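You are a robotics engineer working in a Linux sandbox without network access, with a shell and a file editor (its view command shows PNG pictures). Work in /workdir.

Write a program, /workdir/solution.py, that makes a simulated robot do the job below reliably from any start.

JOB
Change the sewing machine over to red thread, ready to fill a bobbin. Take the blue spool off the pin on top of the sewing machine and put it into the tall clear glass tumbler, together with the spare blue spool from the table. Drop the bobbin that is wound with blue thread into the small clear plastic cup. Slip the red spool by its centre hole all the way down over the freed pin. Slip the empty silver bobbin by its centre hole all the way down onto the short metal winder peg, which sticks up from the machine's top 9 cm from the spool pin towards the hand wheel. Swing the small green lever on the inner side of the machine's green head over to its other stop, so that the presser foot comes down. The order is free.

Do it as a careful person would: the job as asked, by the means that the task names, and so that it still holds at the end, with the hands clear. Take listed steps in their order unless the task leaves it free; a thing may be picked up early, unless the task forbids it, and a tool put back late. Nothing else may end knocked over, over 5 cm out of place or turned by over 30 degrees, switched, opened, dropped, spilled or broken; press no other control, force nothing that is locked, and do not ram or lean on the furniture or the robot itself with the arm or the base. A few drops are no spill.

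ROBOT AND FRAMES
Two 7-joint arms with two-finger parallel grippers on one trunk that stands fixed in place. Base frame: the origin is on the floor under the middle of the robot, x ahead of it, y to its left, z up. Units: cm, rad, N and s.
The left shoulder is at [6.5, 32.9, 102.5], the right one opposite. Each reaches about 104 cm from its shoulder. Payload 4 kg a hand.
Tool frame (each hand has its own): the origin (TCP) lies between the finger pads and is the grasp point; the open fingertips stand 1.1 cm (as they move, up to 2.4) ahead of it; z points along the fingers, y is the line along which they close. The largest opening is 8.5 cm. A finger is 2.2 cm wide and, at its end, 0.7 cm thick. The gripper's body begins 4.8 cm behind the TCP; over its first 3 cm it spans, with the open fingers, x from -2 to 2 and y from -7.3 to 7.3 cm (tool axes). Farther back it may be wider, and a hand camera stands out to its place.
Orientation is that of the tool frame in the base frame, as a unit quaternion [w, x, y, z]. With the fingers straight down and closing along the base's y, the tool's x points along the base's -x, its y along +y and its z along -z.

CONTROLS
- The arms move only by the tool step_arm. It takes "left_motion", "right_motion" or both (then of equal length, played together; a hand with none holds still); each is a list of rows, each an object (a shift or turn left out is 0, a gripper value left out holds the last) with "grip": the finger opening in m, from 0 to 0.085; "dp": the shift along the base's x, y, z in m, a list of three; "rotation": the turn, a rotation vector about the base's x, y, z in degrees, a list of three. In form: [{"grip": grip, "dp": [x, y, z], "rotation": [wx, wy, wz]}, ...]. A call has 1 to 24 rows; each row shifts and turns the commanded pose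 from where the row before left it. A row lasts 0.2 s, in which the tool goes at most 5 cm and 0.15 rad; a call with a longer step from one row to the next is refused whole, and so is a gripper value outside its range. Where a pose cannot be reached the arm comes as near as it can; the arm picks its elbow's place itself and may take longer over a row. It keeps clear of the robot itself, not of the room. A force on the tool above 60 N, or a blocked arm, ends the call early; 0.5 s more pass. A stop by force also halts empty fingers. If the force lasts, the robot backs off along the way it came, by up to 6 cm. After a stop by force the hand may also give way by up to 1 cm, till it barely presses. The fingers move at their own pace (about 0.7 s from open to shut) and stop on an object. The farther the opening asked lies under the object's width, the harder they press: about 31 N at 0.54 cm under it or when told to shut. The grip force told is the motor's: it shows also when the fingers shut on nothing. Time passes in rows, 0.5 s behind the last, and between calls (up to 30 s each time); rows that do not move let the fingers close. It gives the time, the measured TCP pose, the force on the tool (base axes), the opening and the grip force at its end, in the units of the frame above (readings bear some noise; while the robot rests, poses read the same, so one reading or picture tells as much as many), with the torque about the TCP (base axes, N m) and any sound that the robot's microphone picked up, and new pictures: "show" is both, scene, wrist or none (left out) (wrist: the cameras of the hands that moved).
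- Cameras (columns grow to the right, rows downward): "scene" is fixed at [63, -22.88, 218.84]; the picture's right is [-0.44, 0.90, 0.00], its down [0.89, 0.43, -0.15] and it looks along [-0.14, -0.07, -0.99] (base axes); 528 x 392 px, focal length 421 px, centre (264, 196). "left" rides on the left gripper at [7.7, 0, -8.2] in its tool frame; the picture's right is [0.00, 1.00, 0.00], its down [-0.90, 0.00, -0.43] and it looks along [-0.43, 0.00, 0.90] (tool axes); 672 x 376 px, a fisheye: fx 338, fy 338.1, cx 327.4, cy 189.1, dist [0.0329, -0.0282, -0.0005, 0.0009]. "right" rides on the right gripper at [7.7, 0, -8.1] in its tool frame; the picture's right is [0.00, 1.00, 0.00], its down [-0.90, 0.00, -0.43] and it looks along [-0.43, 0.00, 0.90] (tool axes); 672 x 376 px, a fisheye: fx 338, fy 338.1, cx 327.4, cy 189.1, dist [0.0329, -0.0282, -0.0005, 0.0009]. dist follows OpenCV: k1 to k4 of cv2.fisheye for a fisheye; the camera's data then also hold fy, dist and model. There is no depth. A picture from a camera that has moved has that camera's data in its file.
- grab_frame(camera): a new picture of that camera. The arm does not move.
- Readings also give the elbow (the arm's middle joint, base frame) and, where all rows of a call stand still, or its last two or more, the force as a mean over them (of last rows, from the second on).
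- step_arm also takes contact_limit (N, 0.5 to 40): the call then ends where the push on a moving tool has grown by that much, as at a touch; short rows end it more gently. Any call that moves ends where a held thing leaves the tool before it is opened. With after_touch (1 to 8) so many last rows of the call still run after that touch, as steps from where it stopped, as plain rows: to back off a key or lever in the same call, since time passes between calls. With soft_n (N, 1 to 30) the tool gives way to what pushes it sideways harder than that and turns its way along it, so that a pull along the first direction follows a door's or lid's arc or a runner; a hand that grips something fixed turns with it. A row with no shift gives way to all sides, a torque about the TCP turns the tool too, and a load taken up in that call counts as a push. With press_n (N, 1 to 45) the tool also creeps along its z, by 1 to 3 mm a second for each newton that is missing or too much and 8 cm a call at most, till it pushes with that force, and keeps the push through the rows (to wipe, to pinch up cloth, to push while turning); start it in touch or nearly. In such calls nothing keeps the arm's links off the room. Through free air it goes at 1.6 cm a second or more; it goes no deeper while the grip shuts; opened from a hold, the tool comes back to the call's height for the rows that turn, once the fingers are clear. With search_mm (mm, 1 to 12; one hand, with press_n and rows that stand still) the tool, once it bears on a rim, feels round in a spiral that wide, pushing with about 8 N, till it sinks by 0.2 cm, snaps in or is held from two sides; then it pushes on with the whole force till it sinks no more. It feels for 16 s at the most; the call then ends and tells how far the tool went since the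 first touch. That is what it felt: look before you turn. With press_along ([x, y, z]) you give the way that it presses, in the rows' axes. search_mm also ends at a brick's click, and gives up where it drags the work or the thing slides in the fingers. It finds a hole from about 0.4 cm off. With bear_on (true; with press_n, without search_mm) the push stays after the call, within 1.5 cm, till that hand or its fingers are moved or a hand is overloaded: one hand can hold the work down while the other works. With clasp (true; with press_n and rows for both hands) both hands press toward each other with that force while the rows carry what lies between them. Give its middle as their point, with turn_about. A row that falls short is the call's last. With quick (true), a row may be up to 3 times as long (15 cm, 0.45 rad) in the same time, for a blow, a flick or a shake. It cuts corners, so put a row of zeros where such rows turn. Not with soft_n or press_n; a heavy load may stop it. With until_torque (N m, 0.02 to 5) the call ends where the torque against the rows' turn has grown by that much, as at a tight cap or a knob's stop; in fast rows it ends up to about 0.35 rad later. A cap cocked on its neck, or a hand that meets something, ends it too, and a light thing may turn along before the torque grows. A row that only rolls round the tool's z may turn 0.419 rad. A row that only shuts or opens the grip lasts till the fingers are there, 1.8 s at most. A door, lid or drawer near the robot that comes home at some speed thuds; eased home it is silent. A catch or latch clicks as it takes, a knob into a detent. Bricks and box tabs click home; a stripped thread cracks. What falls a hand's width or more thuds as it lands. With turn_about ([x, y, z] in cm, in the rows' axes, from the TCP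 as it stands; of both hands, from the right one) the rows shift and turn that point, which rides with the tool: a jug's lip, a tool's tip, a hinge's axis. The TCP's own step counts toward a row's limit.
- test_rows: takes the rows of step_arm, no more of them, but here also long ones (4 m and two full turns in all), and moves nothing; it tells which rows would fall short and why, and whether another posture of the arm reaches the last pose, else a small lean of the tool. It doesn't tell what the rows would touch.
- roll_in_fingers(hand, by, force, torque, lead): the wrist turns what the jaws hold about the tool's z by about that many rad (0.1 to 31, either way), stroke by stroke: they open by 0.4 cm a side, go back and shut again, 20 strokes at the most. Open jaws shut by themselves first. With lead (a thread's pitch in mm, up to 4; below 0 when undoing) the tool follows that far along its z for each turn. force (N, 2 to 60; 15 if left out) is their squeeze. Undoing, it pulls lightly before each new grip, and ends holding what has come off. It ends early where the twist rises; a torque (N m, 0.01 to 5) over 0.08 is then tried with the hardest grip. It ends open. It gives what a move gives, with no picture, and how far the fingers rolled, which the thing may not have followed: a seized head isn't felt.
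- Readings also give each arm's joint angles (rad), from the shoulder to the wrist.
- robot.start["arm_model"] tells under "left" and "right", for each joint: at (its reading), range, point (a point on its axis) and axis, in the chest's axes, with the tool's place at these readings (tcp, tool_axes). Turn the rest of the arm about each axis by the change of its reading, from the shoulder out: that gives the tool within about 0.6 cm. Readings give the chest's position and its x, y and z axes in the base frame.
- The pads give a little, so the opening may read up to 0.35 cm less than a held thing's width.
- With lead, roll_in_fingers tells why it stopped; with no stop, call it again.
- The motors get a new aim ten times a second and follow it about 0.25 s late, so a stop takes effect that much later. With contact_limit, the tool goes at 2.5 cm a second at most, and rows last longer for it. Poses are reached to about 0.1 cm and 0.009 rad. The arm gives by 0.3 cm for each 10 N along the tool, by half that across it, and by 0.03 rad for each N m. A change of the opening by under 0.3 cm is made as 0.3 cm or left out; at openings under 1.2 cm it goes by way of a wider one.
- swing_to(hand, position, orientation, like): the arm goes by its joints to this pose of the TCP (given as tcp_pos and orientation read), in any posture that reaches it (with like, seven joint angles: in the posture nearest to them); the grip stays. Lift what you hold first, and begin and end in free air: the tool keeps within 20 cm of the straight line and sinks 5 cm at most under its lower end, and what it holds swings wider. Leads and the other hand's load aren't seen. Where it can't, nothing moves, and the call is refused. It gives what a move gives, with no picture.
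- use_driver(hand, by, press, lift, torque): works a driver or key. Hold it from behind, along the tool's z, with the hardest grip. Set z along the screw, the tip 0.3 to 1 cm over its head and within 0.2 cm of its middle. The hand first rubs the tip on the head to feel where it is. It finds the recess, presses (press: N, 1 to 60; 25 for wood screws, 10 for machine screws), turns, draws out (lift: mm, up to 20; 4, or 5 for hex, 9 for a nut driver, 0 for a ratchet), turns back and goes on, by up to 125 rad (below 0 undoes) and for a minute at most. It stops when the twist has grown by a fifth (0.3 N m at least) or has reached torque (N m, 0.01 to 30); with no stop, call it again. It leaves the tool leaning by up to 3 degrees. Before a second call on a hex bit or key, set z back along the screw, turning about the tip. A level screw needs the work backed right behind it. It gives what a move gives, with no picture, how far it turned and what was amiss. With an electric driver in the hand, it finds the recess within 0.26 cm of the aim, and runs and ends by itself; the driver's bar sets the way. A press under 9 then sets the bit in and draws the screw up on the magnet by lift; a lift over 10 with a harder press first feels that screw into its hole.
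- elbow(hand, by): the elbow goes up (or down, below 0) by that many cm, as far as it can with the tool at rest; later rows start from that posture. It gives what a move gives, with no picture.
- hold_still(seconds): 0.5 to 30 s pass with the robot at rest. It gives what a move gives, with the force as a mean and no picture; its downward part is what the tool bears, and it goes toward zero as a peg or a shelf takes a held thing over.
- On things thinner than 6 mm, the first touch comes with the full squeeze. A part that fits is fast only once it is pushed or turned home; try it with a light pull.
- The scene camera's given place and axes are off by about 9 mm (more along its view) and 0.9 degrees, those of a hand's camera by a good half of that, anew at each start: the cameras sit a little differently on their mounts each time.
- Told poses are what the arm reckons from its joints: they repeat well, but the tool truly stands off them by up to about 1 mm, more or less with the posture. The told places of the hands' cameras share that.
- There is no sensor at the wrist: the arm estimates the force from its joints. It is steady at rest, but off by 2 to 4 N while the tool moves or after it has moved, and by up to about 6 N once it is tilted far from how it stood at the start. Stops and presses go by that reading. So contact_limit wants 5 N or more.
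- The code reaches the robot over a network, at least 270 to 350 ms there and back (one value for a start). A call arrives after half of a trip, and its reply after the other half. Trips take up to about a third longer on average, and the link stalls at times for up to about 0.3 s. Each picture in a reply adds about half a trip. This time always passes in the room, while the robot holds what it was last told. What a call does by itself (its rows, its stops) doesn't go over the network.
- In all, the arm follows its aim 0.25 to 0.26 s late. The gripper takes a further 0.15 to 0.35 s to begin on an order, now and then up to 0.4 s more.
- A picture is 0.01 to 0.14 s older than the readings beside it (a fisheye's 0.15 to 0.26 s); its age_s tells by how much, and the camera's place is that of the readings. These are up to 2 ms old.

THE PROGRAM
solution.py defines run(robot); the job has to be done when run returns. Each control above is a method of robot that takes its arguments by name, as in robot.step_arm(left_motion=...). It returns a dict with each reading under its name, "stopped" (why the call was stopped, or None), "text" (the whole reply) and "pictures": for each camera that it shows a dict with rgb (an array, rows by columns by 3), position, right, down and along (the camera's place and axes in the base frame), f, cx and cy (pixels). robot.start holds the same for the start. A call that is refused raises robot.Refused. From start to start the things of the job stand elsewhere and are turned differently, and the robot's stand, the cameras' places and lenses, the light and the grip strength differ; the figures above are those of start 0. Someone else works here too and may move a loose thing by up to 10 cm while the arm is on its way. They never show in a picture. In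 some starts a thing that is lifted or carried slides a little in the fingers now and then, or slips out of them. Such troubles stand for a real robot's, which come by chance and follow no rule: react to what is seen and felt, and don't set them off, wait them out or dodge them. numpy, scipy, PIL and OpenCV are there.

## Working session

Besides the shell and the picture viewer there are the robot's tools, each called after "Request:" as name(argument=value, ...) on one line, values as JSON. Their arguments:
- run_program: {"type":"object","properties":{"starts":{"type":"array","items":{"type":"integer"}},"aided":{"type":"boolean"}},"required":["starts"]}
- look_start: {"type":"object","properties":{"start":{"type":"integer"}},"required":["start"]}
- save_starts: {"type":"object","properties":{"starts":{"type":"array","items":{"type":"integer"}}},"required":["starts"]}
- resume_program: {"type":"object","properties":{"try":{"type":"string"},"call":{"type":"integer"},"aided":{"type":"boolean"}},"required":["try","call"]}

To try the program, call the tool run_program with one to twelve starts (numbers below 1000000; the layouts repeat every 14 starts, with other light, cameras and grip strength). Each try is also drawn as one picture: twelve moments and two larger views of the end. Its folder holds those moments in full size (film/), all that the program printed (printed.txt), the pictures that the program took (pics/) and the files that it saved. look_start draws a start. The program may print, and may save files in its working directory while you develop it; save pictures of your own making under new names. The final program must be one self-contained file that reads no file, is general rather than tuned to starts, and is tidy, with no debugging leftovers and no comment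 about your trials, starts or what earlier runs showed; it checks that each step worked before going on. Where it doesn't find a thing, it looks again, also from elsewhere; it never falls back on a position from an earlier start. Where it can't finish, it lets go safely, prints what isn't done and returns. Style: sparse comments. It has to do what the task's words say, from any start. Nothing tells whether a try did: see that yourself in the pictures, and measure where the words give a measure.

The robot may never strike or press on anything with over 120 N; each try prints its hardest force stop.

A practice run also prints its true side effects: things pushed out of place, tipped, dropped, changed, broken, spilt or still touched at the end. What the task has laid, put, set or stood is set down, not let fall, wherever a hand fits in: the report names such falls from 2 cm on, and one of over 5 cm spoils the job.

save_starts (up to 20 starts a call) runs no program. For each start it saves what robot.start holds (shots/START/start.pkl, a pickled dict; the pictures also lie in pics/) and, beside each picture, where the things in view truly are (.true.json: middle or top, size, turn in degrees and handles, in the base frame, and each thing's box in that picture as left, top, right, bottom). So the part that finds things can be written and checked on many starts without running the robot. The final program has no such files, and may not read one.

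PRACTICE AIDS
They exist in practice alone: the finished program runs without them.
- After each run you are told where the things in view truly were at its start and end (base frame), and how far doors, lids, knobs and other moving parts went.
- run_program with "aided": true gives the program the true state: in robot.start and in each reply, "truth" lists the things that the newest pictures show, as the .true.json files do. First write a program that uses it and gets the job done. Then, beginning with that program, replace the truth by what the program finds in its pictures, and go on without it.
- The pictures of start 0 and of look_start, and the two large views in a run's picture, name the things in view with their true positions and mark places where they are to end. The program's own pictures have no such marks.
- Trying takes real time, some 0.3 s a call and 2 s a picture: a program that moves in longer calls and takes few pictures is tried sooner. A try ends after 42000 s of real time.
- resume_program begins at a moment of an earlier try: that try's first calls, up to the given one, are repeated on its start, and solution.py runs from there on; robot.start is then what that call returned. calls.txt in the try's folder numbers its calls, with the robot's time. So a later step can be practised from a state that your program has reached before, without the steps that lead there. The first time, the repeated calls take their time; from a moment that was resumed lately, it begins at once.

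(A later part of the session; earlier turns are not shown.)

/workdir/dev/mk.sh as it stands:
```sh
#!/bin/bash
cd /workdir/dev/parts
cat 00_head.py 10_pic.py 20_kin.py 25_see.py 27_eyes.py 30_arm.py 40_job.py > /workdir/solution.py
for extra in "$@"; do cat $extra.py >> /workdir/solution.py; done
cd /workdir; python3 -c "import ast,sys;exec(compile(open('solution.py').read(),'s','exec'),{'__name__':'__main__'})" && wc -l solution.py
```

```bash
cd /workdir && for s in 1046 1051 1052; do grep -A14 OUT runs/067_start$s/trace.txt | cut -c1-230; echo; done
```

```text
OUT 0.9154362143810116 [ 0.06 -1.    0.  ]
    creep True left [-0.02 -0.01  0.46] lag [-0.02 -0.01  0.46] F [-3.3  0.1  5. ] cpu0.0
      believed [68.93 12.91 88.47] tumbler [68.81 15.39 84.6 ] taken [-0.63  1.33 -0.  ] [('thread ', [68.8, 13.0, 88.3], 0), ('tumbler', [68.9, 14.9, 84.6], 0), ('thread ', [68.3, 16.3, 83.7], 0)]
    creep True left [0.   0.02 0.45] lag [0.   0.02 0.45] F [-4.1 -1.8  5.4] cpu0.0
      believed [68.97 12.65 88.46] tumbler [68.81 15.39 84.6 ] taken [-0.63  1.33 -0.  ] [('thread ', [68.8, 12.7, 88.3], 0), ('tumbler', [68.9, 14.6, 84.6], 0), ('thread ', [68.4, 16.0, 83.7], 0)]
    let_go (array([68.93, 12.6 , 85.96]), 3.11) cpu0.0
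  [28] t235 run._work.stow r cpu0.4: cup[ 0.09 -0.14] red_spool[-0.03 -0.1 ] blue_bobbin[ 0.1  -0.07] tumbler[-0.01  0.42] yaw 1.0
    count_spools (2, array([-0.63,  1.33, -0.  ])) cpu0.1
mounts [[-1.53  1.44 -1.34 -0.08 -0.59  0.6 ]
 [-0.02 -0.67 -2.3  -0.49  0.18  0.07]] end t 234.7

OUT 0.7626076032007031 [0.4  0.92 0.  ]
    creep False left [ 0.04 -0.07 -0.03] lag [ 0.04 -0.07 -0.03] F [ 0.2 -1.1  2.4] cpu0.0
      believed [65.52 -6.22 87.97] tumbler [64.54 -8.3  84.6 ] taken [-0.64 -1.42 -0.  ] [('thread ', [65.5, -6.2, 87.8], 0), ('tumbler', [64.5, -7.9, 84.6], 0), ('thread ', [63.8, -9.3, 83.7], 0)]
    creep False left [-0.03 -0.04 -0.07] lag [-0.03 -0.04 -0.07] F [-0.3 -0.5  2.3] cpu0.0
      believed [65.33 -6.46 86.93] tumbler [64.54 -8.3  84.6 ] taken [-0.64 -1.42 -0.  ] [('thread ', [65.4, -6.5, 86.8], 0), ('tumbler', [64.5, -7.9, 84.6], 0), ('thread ', [63.8, -9.3, 83.7], 0)]
    creep False left [-0.   -0.05 -0.03] lag [-0.   -0.05 -0.03] F [-0.5 -0.4  2.2] cpu0.0
      believed [65.36 -6.47 85.67] tumbler [64.54 -8.3  84.6 ] taken [-0.64 -1.42 -0.  ] [('thread ', [65.4, -6.4, 85.5], 0), ('tumbler', [64.5, -7.9, 84.6], 0), ('thread ', [63.8, -9.3, 83.7], 0)]
    let_go (array([65.37, -6.45, 83.18]), 3.44) cpu0.0
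  [22] t161 run._work.stow r cpu0.4: tumbler[ 0.03 -0.14] blue_bobbin[-0.02 -0.04] empty_bobbin[-0.01  0.06] yaw 0.0
    count_spools (2, array([-0.64, -1.42, -0.  ])) cpu0.1
mounts [[ 0.    0.    0.    0.    0.    0.  ]
 [ 0.79 -0.58 -0.33  0.23  1.34  0.1 ]] end t 160.7

OUT 0.7 [ 0.17 -0.99  0.  ]
    creep False left [-0.01  0.01  0.09] lag [-0.    0.01  0.08] F [-1.8  2.5  0.2] cpu0.0
      believed [ 54.98 -30.37  88.09] tumbler [ 54.59 -28.13  84.6 ] taken [-0.31  1.63 -0.  ] [('thread ', [55.1, -30.3, 87.9], 0), ('tumbler', [54.7, -28.3, 84.6], 0), ('thread ', [54.4, -26.7, 83.7], 0)]
    creep False left [-0.02  0.03 -0.  ] lag [-0.01  0.03 -0.01] F [-0.6  1.6  0.5] cpu0.0
      believed [ 54.92 -30.06  87.  ] tumbler [ 54.59 -28.13  84.6 ] taken [-0.31  1.63 -0.  ] [('thread ', [55.0, -30.0, 86.9], 0), ('tumbler', [54.7, -28.3, 84.6], 0), ('thread ', [54.4, -26.7, 83.7], 0)]
    creep False left [ 0.02 -0.02  0.05] lag [ 0.02 -0.02  0.04] F [-1.5 -0.4  2.8] cpu0.0
      believed [ 54.95 -30.11  85.25] tumbler [ 54.59 -28.13  84.6 ] taken [-0.31  1.63 -0.  ] [('thread ', [55.1, -30.0, 85.1], 0), ('tumbler', [54.7, -28.3, 84.6], 0), ('thread ', [54.4, -26.7, 83.7], 0)]
    let_go (array([ 54.96, -30.1 ,  82.77]), 3.44) cpu0.0
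  [23] t180 run._work.stow r cpu0.1: tumbler[-0.13  0.01] cup[-0.06 -0.02] red_spool[-0.2  -0.05] blue_bobbin[-0.07 -0.08] empty_bobbin[-0.13 -0.05] yaw 45.0
    count_spools (2, array([-0.31,  1.63, -0.  ])) cpu0.1
mounts [[ 0.    0.    0.    0.    0.    0.  ]
 [ 0.37 -0.37 -2.37 -0.11  0.35  0.59]] end t 179.7
```

```bash
cd /workdir && dev/mk.sh && awk 'length>120' solution.py | wc -l && cp solution.py dev/sol_068.py && cp -r dev/parts dev/parts_068 && diff dev/sol_061.py solution.py; (python -m pyflakes solution.py 2>&1 || true) | head
```

```text
2007 solution.py
0
1024a1025,1028
>     def at_level(self, z):
>         """The place straight above or below the hand's aim."""
>         return np.r_[self.aim[0][:2], z]
> 
1290c1294
<         self.press(np.r_[self.aim[0][:2], self.pose[0][2]], shift=0.5)
---
>         self.press(self.at_level(self.pose[0][2]), shift=0.5)
1848,1850c1852,1854
<         self.check_unmoved(tumbler, place)
<         if self.taken is None or self.pass_neighbour(inside[0]):
<             arm.creep(at[0], 0.3, 0.5)
---
>         picture = self.check_unmoved(tumbler, place)
>         if self.taken is None or self.pass_neighbour(inside[0], picture):
>             arm.creep(arm.at_level(at[0][2]), 0.3, 0.5)
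1852c1856
<         arm.move(above, peek, shift=1.5)
---
>         arm.move((arm.at_level(above[0][2]), above[1]), peek, shift=1.5)
1866,1867c1870,1871
<     def pass_neighbour(self, start):
<         """Lowers the held spool past the top of the one in the tumbler, out where the glass is wider."""
---
>     def pass_neighbour(self, start, picture):
>         """Lowers the held spool past the top of the one in the tumbler, out by the glass, which is wider there."""
1868a1873
>         self.count_spools(picture)
1870,1873c1875,1878
<         wide = 3.25 - np.linalg.norm(foot - self.taken)
<         for more in (0, 0.15, 0.3):
<             out = start + np.clip(wide + more, more, 0.3 + more / 2) * unit(foot)
<             arm.press(np.r_[arm.aim[0][:2], start[2]], out)
---
>         wide = np.clip(3.3 - np.linalg.norm(foot - self.taken), 0.1, 0.5)
>         for shift in wide + 0.3 * np.arange(4):
>             out = start + shift * unit(foot)
>             arm.press(arm.at_level(start[2]), out)
1875c1880
<                 return not arm.creep(start - 2.4 * UP, 0.4, 0.5)
---
>                 return not arm.creep(out - min(shift, 0.3) * unit(foot) - 2.4 * UP, 0.4, 0.5)
1881a1887
>         return picture
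1925c1931
<             arm.creep(np.r_[arm.aim[0][:2], at[0][2] - 4], give, 0.4)
---
>             arm.creep(arm.at_level(at[0][2] - 4), give, 0.4)
1927a1934
>                 arm.creep(arm.aim[0] - 0.6 * UP, 0.12, 0.2)
python3.13: No module named pyflakes
```

Request:
run_program(starts=[2030])

```text
start 2030: the program ran to its end; ended at 387 s after 241 calls; force stops 0; side effects: none; picture: runs/068_start2030/film.png
truly, at the start (base frame, cm): thread spool middle [52.0, -52.0, 111.5], turned 90.0 degrees; tumbler middle [88.9, -18.0, 84.6], turned 84.0 degrees; thread spool middle [78.2, -22.9, 82.5], turned -9.0 degrees; bobbin middle [85.1, -26.9, 80.6], turned -78.0 degrees; dosing cup middle [93.6, -37.4, 82.6], turned -104.0 degrees; thread spool middle [46.3, -19.3, 82.5], turned 103.0 degrees; spool pin top [52.0, -52.0, 109.1], turned 180.0 degrees; bobbin middle [57.9, -20.8, 80.6], turned 95.0 degrees; bobbin winder top [43.5, -50.0, 109.4], turned 180.0 degrees; presser foot lever middle [64.7, -44.1, 97.7], turned to 50.0 degrees (shut 0.0, open 50.0); sewing machine plug middle [30.0, -78.7, 100.0], turned -180.0 degrees; sewing machine hand wheel middle [34.6, -50.0, 102.5], turned to -0.0 degrees (shut 0.0, open 360.0); bobbin winder spindle middle [43.5, -50.0, 109.7], turned to 0.0 degrees (shut 0.0, open 360.0); sewing machine cord middle [33.2, -71.4, 84.1]; bobbin winder slider middle [46.8, -47.1, 109.8], slid to 0.0 (shut 0.0, open 2.0); thread spool middle [46.1, -76.6, 130.5], turned -169.0 degrees
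truly, at the end (base frame, cm): thread spool middle [90.5, -18.1, 83.7], turned 178.0 degrees; tumbler middle [88.9, -18.0, 84.6], turned 84.0 degrees; thread spool middle [87.4, -17.7, 83.7], turned 52.0 degrees; bobbin middle [94.0, -36.7, 81.3], turned 27.0 degrees; dosing cup middle [93.6, -37.4, 82.6], turned -104.0 degrees; thread spool middle [52.0, -52.1, 111.5], turned 91.0 degrees; spool pin top [52.0, -52.0, 109.1], turned -180.0 degrees; bobbin middle [43.5, -50.0, 110.0], turned 75.0 degrees; bobbin winder top [43.5, -50.0, 109.4], turned 178.0 degrees; presser foot lever middle [64.7, -44.2, 96.0], turned to -0.0 degrees (shut 0.0, open 50.0); sewing machine plug middle [30.0, -78.7, 100.0], turned -180.0 degrees; sewing machine hand wheel middle [34.6, -50.0, 102.5], turned to -0.0 degrees (shut 0.0, open 360.0); bobbin winder spindle middle [43.5, -50.0, 109.7], turned to -2.2 degrees (shut 0.0, open 360.0); sewing machine cord middle [33.2, -71.4, 84.1]; bobbin winder slider middle [46.8, -47.1, 109.8], slid to 0.0 (shut 0.0, open 2.0); thread spool middle [46.1, -76.6, 130.5], turned -169.0 degrees
truly, parts that move: presser foot lever turns from 0 (shut) to 50 (open) degrees: 50 at the start, -0 to 50 on the way, -0 at the end; sewing machine hand wheel turns from 0 (shut) to 360 (open) degrees: -0 at the start, -0 to -0 on the way, -0 at the end; bobbin winder spindle turns from 0 (shut) to 360 (open) degrees: 0 at the start, -2.3 to 0.1 on the way, -2.2 at the end; bobbin winder slider slides from 0 (shut) to 20 (open) mm: 0 at the start, 0 to 0 on the way, 0 at the end; sewing machine speed dial turns from 0 (shut) to 110 (open) degrees: 55 at the start, 55 to 55 on the way, 55 at the end; sewing machine power switch turns from 0 (shut) to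 50 (open) degrees: -0 at the start, -0 to -0 on the way, -0 at the end; needle drawer slides from 0 (shut) to 336 (open) mm: 0 at the start, 0 to 0 on the way, 0 at the end; sewing machine run button slides from 0 (shut) to 3 (open) mm: -0 at the start, -0 to -0 on the way, -0 at the end
```

Request:
run_program(starts=[2031,2032,2033,2034,2035,2036,2037,2038,2039,2040,2041,2042])

```text
start 2031: the program ran to its end; ended at 398 s after 245 calls; force stops 0; side effects: none; picture: runs/069_start2031/film.png
truly, at the start (base frame, cm): thread spool middle [80.6, -42.4, 111.5], turned 135.0 degrees; tumbler middle [64.6, -8.3, 84.6], turned 132.0 degrees; thread spool middle [78.8, -4.8, 82.5], turned 161.0 degrees; bobbin middle [88.4, -3.5, 80.6], turned 135.0 degrees; dosing cup middle [84.5, 3.5, 82.6], turned 65.0 degrees; thread spool middle [54.7, -18.6, 82.5], turned -88.0 degrees; spool pin top [80.6, -42.4, 109.1], turned -135.0 degrees; bobbin middle [61.6, -15.8, 80.6], turned -40.0 degrees; bobbin winder top [73.2, -47.0, 109.4], turned -135.0 degrees; presser foot lever middle [84.0, -27.8, 97.7], turned to 50.0 degrees (shut 0.0, open 50.0); thimble middle [42.4, -35.4, 81.0], turned 135.0 degrees; sewing machine speed dial middle [66.7, -42.0, 99.0], turned to 55.0 degrees (shut 0.0, open 110.0); sewing machine power switch middle [64.6, -44.1, 90.5], turned to -0.0 degrees (shut 0.0, open 50.0); sewing machine hand wheel middle [66.9, -53.3, 102.5], turned to -0.0 degrees (shut 0.0, open 360.0); bobbin winder slider middle [73.5, -42.6, 109.8], slid to 0.0 (shut 0.0, open 2.0); bobbin winder spindle middle [73.2, -47.0, 109.7], turned to 0.0 degrees (shut 0.0, open 360.0)
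truly, at the end (base frame, cm): thread spool middle [64.9, -6.8, 83.7], turned -151.0 degrees; tumbler middle [64.6, -8.3, 84.6], turned 132.0 degrees; thread spool middle [64.0, -9.9, 83.7], turned 146.0 degrees; bobbin middle [84.8, 2.8, 81.0], turned 136.0 degrees; dosing cup middle [84.5, 3.6, 82.6], turned 65.0 degrees; thread spool middle [80.6, -42.5, 111.5], turned -158.0 degrees; spool pin top [80.6, -42.4, 109.1], turned -135.0 degrees; bobbin middle [73.2, -47.0, 110.0], turned -91.0 degrees; bobbin winder top [73.2, -47.0, 109.4], turned -160.0 degrees; presser foot lever middle [84.1, -27.9, 96.0], turned to -0.0 degrees (shut 0.0, open 50.0); thimble middle [42.4, -35.4, 81.0], turned 135.0 degrees; sewing machine speed dial middle [66.7, -42.0, 99.0], turned to 55.0 degrees (shut 0.0, open 110.0); sewing machine power switch middle [64.6, -44.1, 90.5], turned to -0.0 degrees (shut 0.0, open 50.0); sewing machine hand wheel middle [66.9, -53.3, 102.5], turned to 0.0 degrees (shut 0.0, open 360.0); bobbin winder slider middle [73.5, -42.6, 109.8], slid to 0.0 (shut 0.0, open 2.0)
truly, parts that move: presser foot lever turns from 0 (shut) to 50 (open) degrees: 50 at the start, -0 to 50 on the way, -0 at the end; sewing machine speed dial turns from 0 (shut) to 110 (open) degrees: 55 at the start, 55 to 55 on the way, 55 at the end; sewing machine power switch turns from 0 (shut) to 50 (open) degrees: -0 at the start, -0 to -0 on the way, -0 at the end; sewing machine hand wheel turns from 0 (shut) to 360 (open) degrees: -0 at the start, -0 to -0 on the way, 0 at the end; bobbin winder slider slides from 0 (shut) to 20 (open) mm: 0 at the start, 0 to 0 on the way, 0 at the end; bobbin winder spindle turns from 0 (shut) to 360 (open) degrees: 0 at the start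, -25.2 to 0 on the way, -25 at the end; sewing machine run button slides from 0 (shut) to 3 (open) mm: -0 at the start, -0 to -0 on the way, -0 at the end; needle drawer slides from 0 (shut) to 336 (open) mm: 0 at the start, 0 to 0 on the way, 0 at the end

start 2032: the program ran to its end; ended at 438 s after 250 calls; force stops 0; side effects: none; picture: runs/069_start2032/film.png
truly, at the start (base frame, cm): thread spool middle [66.5, -63.6, 111.5], turned 135.0 degrees; tumbler middle [54.7, -28.3, 84.6], turned -110.0 degrees; thread spool middle [65.9, -23.1, 82.5], turned -90.0 degrees; bobbin middle [70.3, -25.0, 80.6], turned -138.0 degrees; dosing cup middle [75.4, -14.3, 82.6], turned 58.0 degrees; thread spool middle [40.0, -40.8, 82.5], turned -164.0 degrees; spool pin top [66.5, -63.6, 109.1], turned -135.0 degrees; bobbin middle [43.5, -35.4, 80.6], turned -166.0 degrees; bobbin winder top [59.0, -68.2, 109.4], turned -135.0 degrees; presser foot lever middle [69.9, -49.1, 97.7], turned to 50.0 degrees (shut 0.0, open 50.0); thimble middle [28.3, -56.6, 81.0], turned 135.0 degrees; sewing machine hand wheel middle [52.7, -74.6, 102.5], turned to -0.0 degrees (shut 0.0, open 360.0); sewing machine speed dial middle [52.6, -63.2, 99.0], turned to 55.0 degrees (shut 0.0, open 110.0); sewing machine power switch middle [50.5, -65.3, 90.5], turned to -0.0 degrees (shut 0.0, open 50.0); bobbin winder spindle middle [59.0, -68.2, 109.7], turned to 0.0 degrees (shut 0.0, open 360.0); bobbin winder slider middle [59.3, -63.9, 109.8], slid to 0.0 (shut 0.0, open 2.0)
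truly, at the end (base frame, cm): thread spool middle [54.8, -29.7, 83.7], turned 87.0 degrees; tumbler middle [54.7, -28.3, 84.6], turned -110.0 degrees; thread spool middle [54.8, -26.6, 83.7], turned -110.0 degrees; bobbin middle [74.4, -13.8, 81.3], turned -151.0 degrees; dosing cup middle [75.4, -14.3, 82.6], turned 58.0 degrees; thread spool middle [66.5, -63.6, 111.5], turned -120.0 degrees; spool pin top [66.5, -63.6, 109.1], turned -135.0 degrees; bobbin middle [59.0, -68.2, 110.0], turned -166.0 degrees; bobbin winder top [59.0, -68.2, 109.4], turned -132.0 degrees; presser foot lever middle [70.0, -49.1, 96.0], turned to -0.0 degrees (shut 0.0, open 50.0); thimble middle [28.3, -56.6, 81.0], turned 135.0 degrees; sewing machine hand wheel middle [52.7, -74.6, 102.5], turned to -0.0 degrees (shut 0.0, open 360.0); sewing machine speed dial middle [52.6, -63.2, 99.0], turned to 55.0 degrees (shut 0.0, open 110.0); sewing machine power switch middle [50.5, -65.3, 90.5], turned to -0.0 degrees (shut 0.0, open 50.0); bobbin winder slider middle [59.3, -63.9, 109.8], slid to 0.0 (shut 0.0, open 2.0)
truly, parts that move: presser foot lever turns from 0 (shut) to 50 (open) degrees: 50 at the start, -0 to 50 on the way, -0 at the end; sewing machine hand wheel turns from 0 (shut) to 360 (open) degrees: -0 at the start, -0 to -0 on the way, -0 at the end; sewing machine speed dial turns from 0 (shut) to 110 (open) degrees: 55 at the start, 55 to 55 on the way, 55 at the end; sewing machine power switch turns from 0 (shut) to 50 (open) degrees: -0 at the start, -0 to -0 on the way, -0 at the end; bobbin winder spindle turns from 0 (shut) to 360 (open) degrees: 0 at the start, 0 to 2.8 on the way, 2.8 at the end; bobbin winder slider slides from 0 (shut) to 20 (open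) mm: 0 at the start, 0 to 0 on the way, 0 at the end; sewing machine run button slides from 0 (shut) to 3 (open) mm: -0 at the start, -0 to -0 on the way, -0 at the end; bobbin cover slides from 0 (shut) to 36 (open) mm: 0 at the start, 0 to 0 on the way, 0 at the end

start 2033: the program ran to its end; ended at 384 s after 237 calls; force stops 0; side effects: none; picture: runs/069_start2033/film.png
truly, at the start (base frame, cm): thread spool middle [27.0, -87.0, 111.5], turned 90.0 degrees; tumbler middle [39.8, -59.8, 84.6], turned -176.0 degrees; thread spool middle [56.9, -56.0, 82.5], turned -73.0 degrees; bobbin middle [63.3, -66.1, 80.6], turned 96.0 degrees; dosing cup middle [65.4, -59.0, 82.6], turned 169.0 degrees; thread spool middle [19.8, -51.7, 82.5], turned 80.0 degrees; spool pin top [27.0, -87.0, 109.1], turned 180.0 degrees; bobbin middle [36.2, -52.8, 80.6], turned -55.0 degrees; bobbin winder top [18.5, -85.0, 109.4], turned 180.0 degrees; presser foot lever middle [39.7, -79.1, 97.7], turned to 50.0 degrees (shut 0.0, open 50.0); sewing machine speed dial middle [17.5, -76.9, 99.0], turned to 55.0 degrees (shut 0.0, open 110.0); sewing machine hand wheel middle [9.6, -85.0, 102.5], turned to -0.0 degrees (shut 0.0, open 360.0); bobbin winder slider middle [21.8, -82.1, 109.8], slid to 0.0 (shut 0.0, open 2.0); bobbin winder spindle middle [18.5, -85.0, 109.7], turned to 0.0 degrees (shut 0.0, open 360.0); sewing machine power switch middle [14.5, -76.9, 90.5], turned to -0.0 degrees (shut 0.0, open 50.0); thimble middle [5.0, -55.0, 81.0], turned 90.0 degrees
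truly, at the end (base frame, cm): thread spool middle [39.4, -61.3, 83.7], turned 58.0 degrees; tumbler middle [39.8, -59.8, 84.6], turned -176.0 degrees; thread spool middle [40.2, -58.2, 83.7], turned -105.0 degrees; bobbin middle [66.4, -59.8, 81.4], turned 4.0 degrees; dosing cup middle [65.4, -59.0, 82.6], turned 169.0 degrees; thread spool middle [27.0, -86.9, 111.5], turned 134.0 degrees; spool pin top [27.0, -87.0, 109.1], turned -180.0 degrees; bobbin middle [18.5, -85.0, 110.0], turned -60.0 degrees; bobbin winder top [18.5, -85.0, 109.4], turned -178.0 degrees; presser foot lever middle [39.7, -79.2, 96.0], turned to -0.0 degrees (shut 0.0, open 50.0); sewing machine speed dial middle [17.5, -76.9, 99.0], turned to 55.0 degrees (shut 0.0, open 110.0); sewing machine hand wheel middle [9.6, -85.0, 102.5], turned to 0.0 degrees (shut 0.0, open 360.0); bobbin winder slider middle [21.8, -82.1, 109.8], slid to 0.0 (shut 0.0, open 2.0); sewing machine power switch middle [14.5, -76.9, 90.5], turned to -0.0 degrees (shut 0.0, open 50.0); thimble middle [5.0, -55.0, 81.0], turned 90.0 degrees; sewing machine middle [36.0, -80.8, 96.7], turned -180.0 degrees
truly, parts that move: presser foot lever turns from 0 (shut) to 50 (open) degrees: 50 at the start, -0 to 50 on the way, -0 at the end; sewing machine speed dial turns from 0 (shut) to 110 (open) degrees: 55 at the start, 55 to 55 on the way, 55 at the end; sewing machine hand wheel turns from 0 (shut) to 360 (open) degrees: -0 at the start, -0 to -0 on the way, 0 at the end; bobbin winder slider slides from 0 (shut) to 20 (open) mm: 0 at the start, 0 to 0 on the way, 0 at the end; bobbin winder spindle turns from 0 (shut) to 360 (open) degrees: 0 at the start, -0.5 to 2.1 on the way, 2.1 at the end; sewing machine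 power switch turns from 0 (shut) to 50 (open) degrees: -0 at the start, -0 to -0 on the way, -0 at the end; sewing machine run button slides from 0 (shut) to 3 (open) mm: -0 at the start, -0 to -0 on the way, -0 at the end; bobbin cover slides from 0 (shut) to 36 (open) mm: 0 at the start, 0 to 0 on the way, 0 at the end

start 2034: the program ran to its end; ended at 449 s after 265 calls; force stops 0; side effects: none; picture: runs/069_start2034/film.png
truly, at the start (base frame, cm): thread spool middle [47.0, -57.0, 111.5], turned 90.0 degrees; tumbler middle [63.7, -22.8, 84.6], turned 169.0 degrees; thread spool middle [72.0, -24.5, 82.5], turned 80.0 degrees; bobbin middle [83.9, -26.7, 80.6], turned -144.0 degrees; dosing cup middle [88.2, -43.0, 82.6], turned -64.0 degrees; thread spool middle [44.2, -22.6, 82.5], turned -134.0 degrees; spool pin top [47.0, -57.0, 109.1], turned 180.0 degrees; bobbin middle [50.0, -29.4, 80.6], turned 167.0 degrees; bobbin winder top [38.5, -55.0, 109.4], turned 180.0 degrees; presser foot lever middle [59.7, -49.1, 97.7], turned to 50.0 degrees (shut 0.0, open 50.0); sewing machine hand wheel middle [29.6, -55.0, 102.5], turned to -0.0 degrees (shut 0.0, open 360.0); sewing machine plug middle [25.0, -83.7, 100.0], turned -180.0 degrees; bobbin winder spindle middle [38.5, -55.0, 109.7], turned to 0.0 degrees (shut 0.0, open 360.0); bobbin winder slider middle [41.8, -52.1, 109.8], slid to 0.0 (shut 0.0, open 2.0); sewing machine speed dial middle [37.5, -46.9, 99.0], turned to 55.0 degrees (shut 0.0, open 110.0); sewing machine cord middle [28.2, -76.4, 84.1]
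truly, at the end (base frame, cm): thread spool middle [65.3, -23.0, 83.7], turned 138.0 degrees; tumbler middle [63.8, -22.8, 84.6], turned 170.0 degrees; thread spool middle [62.2, -22.4, 83.7], turned 86.0 degrees; bobbin middle [89.2, -42.8, 81.0], turned -142.0 degrees; dosing cup middle [88.2, -43.0, 82.6], turned -64.0 degrees; thread spool middle [47.0, -56.9, 111.5], turned -135.0 degrees; spool pin top [47.0, -57.0, 109.1], turned -180.0 degrees; bobbin middle [38.5, -55.0, 110.0], turned 120.0 degrees; bobbin winder top [38.5, -55.0, 109.4], turned 179.0 degrees; presser foot lever middle [59.7, -49.2, 96.0], turned to -0.0 degrees (shut 0.0, open 50.0); sewing machine hand wheel middle [29.6, -55.0, 102.5], turned to 0.0 degrees (shut 0.0, open 360.0); sewing machine plug middle [25.0, -83.7, 100.0], turned -180.0 degrees; bobbin winder slider middle [41.8, -52.1, 109.8], slid to 0.0 (shut 0.0, open 2.0); sewing machine speed dial middle [37.5, -46.9, 99.0], turned to 55.0 degrees (shut 0.0, open 110.0); sewing machine cord middle [28.2, -76.4, 84.1]; sewing machine power switch middle [34.5, -46.9, 90.5], turned to -0.0 degrees (shut 0.0, open 50.0)
truly, parts that move: presser foot lever turns from 0 (shut) to 50 (open) degrees: 50 at the start, -0 to 50 on the way, -0 at the end; sewing machine hand wheel turns from 0 (shut) to 360 (open) degrees: -0 at the start, -0 to -0 on the way, 0 at the end; bobbin winder spindle turns from 0 (shut) to 360 (open) degrees: 0 at the start, -0.5 to 0.7 on the way, -0.5 at the end; bobbin winder slider slides from 0 (shut) to 20 (open) mm: 0 at the start, 0 to 0 on the way, 0 at the end; sewing machine speed dial turns from 0 (shut) to 110 (open) degrees: 55 at the start, 55 to 55 on the way, 55 at the end; sewing machine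 power switch turns from 0 (shut) to 50 (open) degrees: -0 at the start, -0 to -0 on the way, -0 at the end; needle drawer slides from 0 (shut) to 336 (open) mm: 0 at the start, 0 to 0 on the way, 0 at the end; sewing machine run button slides from 0 (shut) to 3 (open) mm: -0 at the start, -0 to -0 on the way, -0 at the end

start 2035: the program ran to its end; ended at 466 s after 274 calls; force stops 0; side effects: none; picture: runs/069_start2035/film.png
truly, at the start (base frame, cm): thread spool middle [73.5, -56.6, 111.5], turned 135.0 degrees; tumbler middle [69.7, -11.7, 84.6], turned 48.0 degrees; thread spool middle [72.6, -19.3, 82.5], turned -156.0 degrees; bobbin middle [79.7, -16.2, 80.6], turned -67.0 degrees; dosing cup middle [80.4, -7.4, 82.6], turned -106.0 degrees; thread spool middle [52.8, -36.8, 82.5], turned -9.0 degrees; spool pin top [73.5, -56.6, 109.1], turned -135.0 degrees; bobbin middle [56.9, -28.5, 80.6], turned 72.0 degrees; bobbin winder top [66.1, -61.2, 109.4], turned -135.0 degrees; presser foot lever middle [76.9, -42.0, 97.7], turned to 50.0 degrees (shut 0.0, open 50.0); sewing machine speed dial middle [59.6, -56.1, 99.0], turned to 55.0 degrees (shut 0.0, open 110.0); thimble middle [35.4, -49.5, 81.0], turned 135.0 degrees; bobbin winder slider middle [66.4, -56.8, 109.8], slid to 0.0 (shut 0.0, open 2.0); sewing machine power switch middle [57.6, -58.3, 90.5], turned to -0.0 degrees (shut 0.0, open 50.0); bobbin winder spindle middle [66.1, -61.2, 109.7], turned to 0.0 degrees (shut 0.0, open 360.0); sewing machine hand wheel middle [59.8, -67.5, 102.5], turned to -0.0 degrees (shut 0.0, open 360.0)
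truly, at the end (base frame, cm): thread spool middle [71.0, -10.9, 83.7], turned -171.0 degrees; tumbler middle [69.7, -11.7, 84.6], turned 48.0 degrees; thread spool middle [68.3, -12.5, 83.7], turned 161.0 degrees; bobbin middle [80.6, -7.8, 81.0], turned -52.0 degrees; dosing cup middle [80.4, -7.4, 82.6], turned -106.0 degrees; thread spool middle [73.6, -56.5, 111.5], turned -44.0 degrees; spool pin top [73.5, -56.6, 109.1], turned -135.0 degrees; bobbin middle [66.1, -61.2, 110.0], turned 14.0 degrees; bobbin winder top [66.1, -61.2, 109.4], turned -135.0 degrees; presser foot lever middle [77.0, -42.1, 96.0], turned to -0.0 degrees (shut 0.0, open 50.0); sewing machine speed dial middle [59.6, -56.1, 99.0], turned to 55.0 degrees (shut 0.0, open 110.0); thimble middle [35.4, -49.5, 81.0], turned 135.0 degrees; bobbin winder slider middle [66.4, -56.8, 109.8], slid to 0.0 (shut 0.0, open 2.0); sewing machine power switch middle [57.6, -58.3, 90.5], turned to -0.0 degrees (shut 0.0, open 50.0); sewing machine hand wheel middle [59.8, -67.5, 102.5], turned to 0.0 degrees (shut 0.0, open 360.0)
truly, parts that move: presser foot lever turns from 0 (shut) to 50 (open) degrees: 50 at the start, -0 to 50 on the way, -0 at the end; sewing machine speed dial turns from 0 (shut) to 110 (open) degrees: 55 at the start, 55 to 55 on the way, 55 at the end; bobbin winder slider slides from 0 (shut) to 20 (open) mm: 0 at the start, 0 to 0 on the way, 0 at the end; sewing machine power switch turns from 0 (shut) to 50 (open) degrees: -0 at the start, -0 to -0 on the way, -0 at the end; bobbin winder spindle turns from 0 (shut) to 360 (open) degrees: 0 at the start, -0.7 to 0 on the way, -0.5 at the end; sewing machine hand wheel turns from 0 (shut) to 360 (open) degrees: -0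 at the start, -0 to -0 on the way, 0 at the end; sewing machine run button slides from 0 (shut) to 3 (open) mm: -0 at the start, -0 to -0 on the way, -0 at the end; bobbin cover slides from 0 (shut) to 36 (open) mm: 0 at the start, 0 to 0 on the way, 0 at the end

start 2036: the program ran to its end; ended at 484 s after 293 calls; force stops 0; side effects: none; picture: runs/069_start2036/film.png
truly, at the start (base frame, cm): thread spool middle [87.0, 27.0, 111.5], turned 180.0 degrees; tumbler middle [53.0, 40.7, 84.6], turned 85.0 degrees; thread spool middle [62.7, 58.5, 82.5], turned 3.0 degrees; bobbin middle [66.8, 65.1, 80.6], turned 83.0 degrees; dosing cup middle [73.1, 67.9, 82.6], turned -119.0 degrees; thread spool middle [58.6, 26.8, 82.5], turned -163.0 degrees; spool pin top [87.0, 27.0, 109.1], turned -90.0 degrees; bobbin middle [59.1, 33.7, 80.6], turned -144.0 degrees; bobbin winder top [85.0, 18.5, 109.4], turned -90.0 degrees; presser foot lever middle [79.1, 39.7, 97.7], turned to 50.0 degrees (shut 0.0, open 50.0); sewing machine speed dial middle [76.9, 17.5, 99.0], turned to 55.0 degrees (shut 0.0, open 110.0); sewing machine run button middle [78.1, 46.0, 98.5], slid to -0.0 (shut 0.0, open 0.3)
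truly, at the end (base frame, cm): thread spool middle [54.3, 41.5, 83.7], turned -4.0 degrees; tumbler middle [53.0, 40.7, 84.6], turned 85.0 degrees; thread spool middle [51.6, 40.0, 83.7], turned -8.0 degrees; bobbin middle [73.1, 67.9, 81.0], turned 96.0 degrees; dosing cup middle [73.1, 67.9, 82.6], turned -119.0 degrees; thread spool middle [87.0, 27.1, 111.5], turned 171.0 degrees; spool pin top [87.0, 27.0, 109.1], turned -90.0 degrees; bobbin middle [85.0, 18.5, 110.0], turned -164.0 degrees; bobbin winder top [85.0, 18.5, 109.4], turned -68.0 degrees; presser foot lever middle [79.2, 39.7, 96.0], turned to -0.0 degrees (shut 0.0, open 50.0); sewing machine speed dial middle [76.9, 17.5, 99.0], turned to 55.0 degrees (shut 0.0, open 110.0)
truly, parts that move: presser foot lever turns from 0 (shut) to 50 (open) degrees: 50 at the start, -0 to 50 on the way, -0 at the end; sewing machine speed dial turns from 0 (shut) to 110 (open) degrees: 55 at the start, 55 to 55 on the way, 55 at the end; sewing machine run button slides from 0 (shut) to 3 (open) mm: -0 at the start, -0 to -0 on the way, -0 at the end; bobbin winder slider slides from 0 (shut) to 20 (open) mm: 0 at the start, 0 to 0 on the way, 0 at the end; bobbin winder spindle turns from 0 (shut) to 360 (open) degrees: 0 at the start, -0.1 to 23.3 on the way, 21.6 at the end; sewing machine hand wheel turns from 0 (shut) to 360 (open) degrees: -0 at the start, -0 to -0 on the way, -0 at the end; sewing machine power switch turns from 0 (shut) to 50 (open) degrees: -0 at the start, -0 to -0 on the way, -0 at the end; needle drawer slides from 0 (shut) to 336 (open) mm: 0 at the start, 0 to 0 on the way, 0 at the end
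Trouble: the blue spool left the fingers

start 2037: the program ran to its end; ended at 423 s after 246 calls; force stops 0; side effects: none; picture: runs/069_start2037/film.png
truly, at the start (base frame, cm): thread spool middle [46.0, 77.1, 111.5], turned -135.0 degrees; tumbler middle [13.9, 66.4, 84.6], turned 39.0 degrees; thread spool middle [8.3, 75.0, 82.5], turned -147.0 degrees; bobbin middle [4.7, 84.6, 80.6], turned -107.0 degrees; dosing cup middle [-1.8, 75.0, 82.6], turned 14.0 degrees; thread spool middle [24.5, 56.7, 82.5], turned 173.0 degrees; spool pin top [46.0, 77.1, 109.1], turned -45.0 degrees; bobbin middle [16.8, 56.4, 80.6], turned 165.0 degrees; bobbin winder top [50.6, 69.6, 109.4], turned -45.0 degrees; presser foot lever middle [31.4, 80.5, 97.7], turned to 50.0 degrees (shut 0.0, open 50.0); sewing machine run button middle [26.3, 84.2, 98.5], slid to -0.0 (shut 0.0, open 0.3); bobbin winder slider middle [46.2, 69.9, 109.8], slid to 0.0 (shut 0.0, open 2.0); sewing machine speed dial middle [45.5, 63.2, 99.0], turned to 55.0 degrees (shut 0.0, open 110.0); bobbin cover middle [26.7, 84.0, 87.6], slid to 0.0 (shut 0.0, open 3.6); sewing machine middle [35.2, 79.0, 96.7], turned -45.0 degrees; bobbin winder spindle middle [50.6, 69.6, 109.7], turned to 0.0 degrees (shut 0.0, open 360.0)
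truly, at the end (base frame, cm): thread spool middle [12.5, 66.8, 83.7], turned -20.0 degrees; tumbler middle [14.0, 66.4, 84.6], turned 39.0 degrees; thread spool middle [15.5, 66.0, 83.7], turned -135.0 degrees; bobbin middle [-1.8, 74.6, 81.0], turned -133.0 degrees; dosing cup middle [-1.8, 75.0, 82.6], turned 14.0 degrees; thread spool middle [46.0, 77.1, 111.5], turned 123.0 degrees; spool pin top [46.0, 77.1, 109.1], turned -45.0 degrees; bobbin middle [50.6, 69.7, 110.0], turned 105.0 degrees; bobbin winder top [50.6, 69.7, 109.4], turned -69.0 degrees; presser foot lever middle [31.5, 80.6, 96.0], turned to -0.0 degrees (shut 0.0, open 50.0); sewing machine run button middle [26.3, 84.2, 98.5], slid to -0.0 (shut 0.0, open 0.3); bobbin winder slider middle [46.2, 69.9, 109.8], slid to 0.0 (shut 0.0, open 2.0); sewing machine speed dial middle [45.5, 63.2, 99.0], turned to 55.0 degrees (shut 0.0, open 110.0); bobbin cover middle [26.7, 84.0, 87.6], slid to 0.0 (shut 0.0, open 3.6); sewing machine middle [35.2, 79.0, 96.7], turned -45.0 degrees; bobbin winder spindle middle [50.6, 69.7, 109.7], turned to -24.3 degrees (shut 0.0, open 360.0)
truly, parts that move: presser foot lever turns from 0 (shut) to 50 (open) degrees: 50 at the start, -0 to 50 on the way, -0 at the end; sewing machine run button slides from 0 (shut) to 3 (open) mm: -0 at the start, -0 to -0 on the way, -0 at the end; bobbin winder slider slides from 0 (shut) to 20 (open) mm: 0 at the start, 0 to 0 on the way, 0 at the end; sewing machine speed dial turns from 0 (shut) to 110 (open) degrees: 55 at the start, 55 to 55 on the way, 55 at the end; bobbin cover slides from 0 (shut) to 36 (open) mm: 0 at the start, 0 to 0 on the way, 0 at the end; bobbin winder spindle turns from 0 (shut) to 360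 (open) degrees: 0 at the start, -24.3 to 0 on the way, -24.3 at the end; sewing machine hand wheel turns from 0 (shut) to 360 (open) degrees: -0 at the start, -0 to -0 on the way, 0 at the end; sewing machine power switch turns from 0 (shut) to 50 (open) degrees: -0 at the start, -0 to -0 on the way, -0 at the end

start 2038: the program ran to its end; ended at 440 s after 264 calls; force stops 0; side effects: none; picture: runs/069_start2038/film.png
truly, at the start (base frame, cm): thread spool middle [12.0, -92.0, 111.5], turned 90.0 degrees; tumbler middle [29.2, -58.9, 84.6], turned 178.0 degrees; thread spool middle [40.1, -63.0, 82.5], turned -115.0 degrees; bobbin middle [45.0, -68.3, 80.6], turned -1.0 degrees; dosing cup middle [52.4, -68.5, 82.6], turned 57.0 degrees; thread spool middle [10.5, -64.2, 82.5], turned 152.0 degrees; spool pin top [12.0, -92.0, 109.1], turned 180.0 degrees; bobbin middle [19.2, -62.3, 80.6], turned -15.0 degrees; bobbin winder top [3.5, -90.0, 109.4], turned 180.0 degrees; presser foot lever middle [24.7, -84.1, 97.7], turned to 50.0 degrees (shut 0.0, open 50.0); bobbin winder slider middle [6.8, -87.1, 109.8], slid to 0.0 (shut 0.0, open 2.0); sewing machine speed dial middle [2.5, -81.9, 99.0], turned to 55.0 degrees (shut 0.0, open 110.0); bobbin winder spindle middle [3.5, -90.0, 109.7], turned to 0.0 degrees (shut 0.0, open 360.0); sewing machine hand wheel middle [-5.4, -90.0, 102.5], turned to -0.0 degrees (shut 0.0, open 360.0); sewing machine power switch middle [-0.5, -81.9, 90.5], turned to -0.0 degrees (shut 0.0, open 50.0); sewing machine middle [21.0, -85.8, 96.7], turned 180.0 degrees
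truly, at the end (base frame, cm): thread spool middle [27.9, -59.5, 83.7], turned 19.0 degrees; tumbler middle [29.3, -58.9, 84.6], turned 180.0 degrees; thread spool middle [30.6, -58.4, 83.7], turned -134.0 degrees; bobbin middle [51.7, -68.2, 81.0], turned 24.0 degrees; dosing cup middle [52.4, -68.5, 82.6], turned 57.0 degrees; thread spool middle [12.0, -92.1, 111.5], turned -139.0 degrees; spool pin top [12.0, -92.0, 109.1], turned 180.0 degrees; bobbin middle [3.5, -90.0, 110.0], turned -104.0 degrees; bobbin winder top [3.5, -90.0, 109.4], turned -172.0 degrees; presser foot lever middle [24.7, -84.2, 96.0], turned to -0.0 degrees (shut 0.0, open 50.0); bobbin winder slider middle [6.8, -87.1, 109.8], slid to 0.0 (shut 0.0, open 2.0); sewing machine speed dial middle [2.5, -81.9, 99.0], turned to 55.0 degrees (shut 0.0, open 110.0); bobbin winder spindle middle [3.5, -90.0, 109.7], turned to 8.3 degrees (shut 0.0, open 360.0); sewing machine hand wheel middle [-5.4, -90.0, 102.5], turned to 0.0 degrees (shut 0.0, open 360.0); sewing machine power switch middle [-0.5, -81.9, 90.5], turned to -0.0 degrees (shut 0.0, open 50.0); sewing machine middle [21.0, -85.7, 96.7], turned 180.0 degrees
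truly, parts that move: presser foot lever turns from 0 (shut) to 50 (open) degrees: 50 at the start, -0 to 50 on the way, -0 at the end; bobbin winder slider slides from 0 (shut) to 20 (open) mm: 0 at the start, 0 to 0 on the way, 0 at the end; sewing machine speed dial turns from 0 (shut) to 110 (open) degrees: 55 at the start, 55 to 55 on the way, 55 at the end; bobbin winder spindle turns from 0 (shut) to 360 (open) degrees: 0 at the start, -1.3 to 8.5 on the way, 8.3 at the end; sewing machine hand wheel turns from 0 (shut) to 360 (open) degrees: -0 at the start, -0 to -0 on the way, 0 at the end; sewing machine power switch turns from 0 (shut) to 50 (open) degrees: -0 at the start, -0 to -0 on the way, -0 at the end; sewing machine run button slides from 0 (shut) to 3 (open) mm: -0 at the start, -0 to -0 on the way, -0 at the end; bobbin cover slides from 0 (shut) to 36 (open) mm: 0 at the start, 0 to 0 on the way, 0 at the end
Trouble: the red spool left the fingers

start 2039: the program ran to its end; ended at 416 s after 244 calls; force stops 0; side effects: none; picture: runs/069_start2039/film.png
truly, at the start (base frame, cm): thread spool middle [57.0, -57.0, 111.5], turned 90.0 degrees; tumbler middle [67.5, -25.2, 84.6], turned 85.0 degrees; thread spool middle [82.1, -20.3, 82.5], turned -95.0 degrees; bobbin middle [91.1, -32.7, 80.6], turned 154.0 degrees; dosing cup middle [93.5, -24.2, 82.6], turned 66.0 degrees; thread spool middle [57.6, -34.5, 82.5], turned -27.0 degrees; spool pin top [57.0, -57.0, 109.1], turned 180.0 degrees; bobbin middle [60.5, -27.0, 80.6], turned 9.0 degrees; bobbin winder top [48.5, -55.0, 109.4], turned 180.0 degrees; presser foot lever middle [69.7, -49.1, 97.7], turned to 50.0 degrees (shut 0.0, open 50.0);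 sewing machine hand wheel middle [39.6, -55.0, 102.5], turned to -0.0 degrees (shut 0.0, open 360.0); sewing machine plug middle [35.0, -83.7, 100.0], turned -180.0 degrees; bobbin winder spindle middle [48.5, -55.0, 109.7], turned to 0.0 degrees (shut 0.0, open 360.0); sewing machine cord middle [38.2, -76.4, 84.1]; bobbin winder slider middle [51.8, -52.1, 109.8], slid to 0.0 (shut 0.0, open 2.0); sewing machine speed dial middle [47.5, -46.9, 99.0], turned to 55.0 degrees (shut 0.0, open 110.0)
truly, at the end (base frame, cm): thread spool middle [68.4, -26.4, 83.7], turned 62.0 degrees; tumbler middle [67.5, -25.2, 84.6], turned 85.0 degrees; thread spool middle [66.5, -23.9, 83.7], turned -107.0 degrees; bobbin middle [93.2, -24.2, 81.3], turned -123.0 degrees; dosing cup middle [93.5, -24.2, 82.6], turned 66.0 degrees; thread spool middle [57.0, -57.0, 111.5], turned -22.0 degrees; spool pin top [57.0, -57.0, 109.1], turned 180.0 degrees; bobbin middle [48.5, -55.0, 110.0], turned 1.0 degrees; bobbin winder top [48.5, -55.0, 109.4], turned -153.0 degrees; presser foot lever middle [69.7, -49.2, 96.0], turned to -0.0 degrees (shut 0.0, open 50.0); sewing machine hand wheel middle [39.6, -55.0, 102.5], turned to 0.0 degrees (shut 0.0, open 360.0); sewing machine plug middle [35.0, -83.7, 100.0], turned -180.0 degrees; sewing machine cord middle [38.2, -76.4, 84.1]; bobbin winder slider middle [51.8, -52.1, 109.8], slid to 0.0 (shut 0.0, open 2.0); sewing machine speed dial middle [47.5, -46.9, 99.0], turned to 55.0 degrees (shut 0.0, open 110.0); sewing machine power switch middle [44.5, -46.9, 90.5], turned to -0.0 degrees (shut 0.0, open 50.0)
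truly, parts that move: presser foot lever turns from 0 (shut) to 50 (open) degrees: 50 at the start, -0 to 50 on the way, -0 at the end; sewing machine hand wheel turns from 0 (shut) to 360 (open) degrees: -0 at the start, -0 to -0 on the way, 0 at the end; bobbin winder spindle turns from 0 (shut) to 360 (open) degrees: 0 at the start, 0 to 27.6 on the way, 26.8 at the end; bobbin winder slider slides from 0 (shut) to 20 (open) mm: 0 at the start, 0 to 0 on the way, 0 at the end; sewing machine speed dial turns from 0 (shut) to 110 (open) degrees: 55 at the start, 55 to 55 on the way, 55 at the end; sewing machine power switch turns from 0 (shut) to 50 (open) degrees: -0 at the start, -0 to -0 on the way, -0 at the end; needle drawer slides from 0 (shut) to 336 (open) mm: 0 at the start, 0 to 0 on the way, 0 at the end; sewing machine run button slides from 0 (shut) to 3 (open) mm: -0 at the start, -0 to -0 on the way, -0 at the end

start 2040: the program ran to its end; ended at 518 s after 265 calls; force stops 0; side effects: none; picture: runs/069_start2040/film.png
truly, at the start (base frame, cm): thread spool middle [80.6, -14.1, 111.5], turned 135.0 degrees; tumbler middle [68.7, 15.4, 84.6], turned 153.0 degrees; thread spool middle [76.5, 30.8, 82.5], turned -54.0 degrees; bobbin middle [88.4, 29.4, 80.6], turned -130.0 degrees; dosing cup middle [99.0, 26.2, 82.6], turned 51.0 degrees; thread spool middle [51.5, 3.0, 82.5], turned -108.0 degrees; spool pin top [80.6, -14.1, 109.1], turned -135.0 degrees; bobbin middle [63.6, 5.6, 80.6], turned -4.0 degrees; bobbin winder top [73.2, -18.7, 109.4], turned -135.0 degrees; presser foot lever middle [84.0, 0.4, 97.7], turned to 50.0 degrees (shut 0.0, open 50.0); sewing machine hand wheel middle [66.9, -25.1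, 102.5], turned to -0.0 degrees (shut 0.0, open 360.0); bobbin winder spindle middle [73.2, -18.7, 109.7], turned to 0.0 degrees (shut 0.0, open 360.0); sewing machine speed dial middle [66.7, -13.7, 99.0], turned to 55.0 degrees (shut 0.0, open 110.0); bobbin winder slider middle [73.5, -14.4, 109.8], slid to 0.0 (shut 0.0, open 2.0); sewing machine power switch middle [64.6, -15.8, 90.5], turned to -0.0 degrees (shut 0.0, open 50.0); sewing machine plug middle [83.9, -48.6, 100.0], turned -135.0 degrees
truly, at the end (base frame, cm): thread spool middle [70.0, 16.2, 83.7], turned 142.0 degrees; tumbler middle [68.6, 15.4, 84.6], turned 151.0 degrees; thread spool middle [67.3, 14.7, 83.7], turned -74.0 degrees; bobbin middle [98.7, 26.3, 81.0], turned 86.0 degrees; dosing cup middle [99.0, 26.2, 82.6], turned 50.0 degrees; thread spool middle [80.6, -14.2, 111.5], turned -117.0 degrees; spool pin top [80.6, -14.1, 109.1], turned -135.0 degrees; bobbin middle [73.2, -18.7, 110.0], turned 4.0 degrees; bobbin winder top [73.2, -18.7, 109.4], turned -138.0 degrees; presser foot lever middle [84.1, 0.4, 96.0], turned to -0.0 degrees (shut 0.0, open 50.0); sewing machine hand wheel middle [66.9, -25.1, 102.5], turned to 0.0 degrees (shut 0.0, open 360.0); bobbin winder spindle middle [73.2, -18.7, 109.7], turned to -2.6 degrees (shut 0.0, open 360.0); sewing machine speed dial middle [66.7, -13.7, 99.0], turned to 55.0 degrees (shut 0.0, open 110.0); bobbin winder slider middle [73.5, -14.4, 109.8], slid to 0.0 (shut 0.0, open 2.0); sewing machine power switch middle [64.6, -15.8, 90.5], turned to -0.0 degrees (shut 0.0, open 50.0); sewing machine plug middle [83.9, -48.6, 100.0], turned -135.0 degrees
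truly, parts that move: presser foot lever turns from 0 (shut) to 50 (open) degrees: 50 at the start, -0 to 50 on the way, -0 at the end; sewing machine hand wheel turns from 0 (shut) to 360 (open) degrees: -0 at the start, -0 to -0 on the way, 0 at the end; bobbin winder spindle turns from 0 (shut) to 360 (open) degrees: 0 at the start, -2.6 to 0 on the way, -2.6 at the end; sewing machine speed dial turns from 0 (shut) to 110 (open) degrees: 55 at the start, 55 to 55 on the way, 55 at the end; bobbin winder slider slides from 0 (shut) to 20 (open) mm: 0 at the start, 0 to 0 on the way, 0 at the end; sewing machine power switch turns from 0 (shut) to 50 (open) degrees: -0 at the start, -0 to -0 on the way, -0 at the end; needle drawer slides from 0 (shut) to 336 (open) mm: 0 at the start, 0 to 0 on the way, 0 at the end; sewing machine run button slides from 0 (shut) to 3 (open) mm: -0 at the start, -0 to -0 on the way, -0 at the end

start 2041: the program ran to its end; ended at 465 s after 266 calls; force stops 0; side effects: none; picture: runs/069_start2041/film.png
truly, at the start (base frame, cm): thread spool middle [73.5, -14.1, 111.5], turned 135.0 degrees; tumbler middle [71.7, 33.9, 84.6], turned -149.0 degrees; thread spool middle [73.6, 21.6, 82.5], turned -148.0 degrees; bobbin middle [81.5, 25.7, 80.6], turned -144.0 degrees; dosing cup middle [85.8, 33.9, 82.6], turned -71.0 degrees; thread spool middle [48.3, 8.8, 82.5], turned -40.0 degrees; spool pin top [73.5, -14.1, 109.1], turned -135.0 degrees; bobbin middle [58.8, 10.7, 80.6], turned 119.0 degrees; bobbin winder top [66.1, -18.7, 109.4], turned -135.0 degrees; presser foot lever middle [76.9, 0.4, 97.7], turned to 50.0 degrees (shut 0.0, open 50.0); sewing machine hand wheel middle [59.8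, -25.1, 102.5], turned to -0.0 degrees (shut 0.0, open 360.0); bobbin winder spindle middle [66.1, -18.7, 109.7], turned to 0.0 degrees (shut 0.0, open 360.0); sewing machine speed dial middle [59.6, -13.7, 99.0], turned to 55.0 degrees (shut 0.0, open 110.0); bobbin winder slider middle [66.4, -14.4, 109.8], slid to 0.0 (shut 0.0, open 2.0); sewing machine power switch middle [57.6, -15.8, 90.5], turned to -0.0 degrees (shut 0.0, open 50.0); thimble middle [35.4, -7.1, 81.0], turned 135.0 degrees
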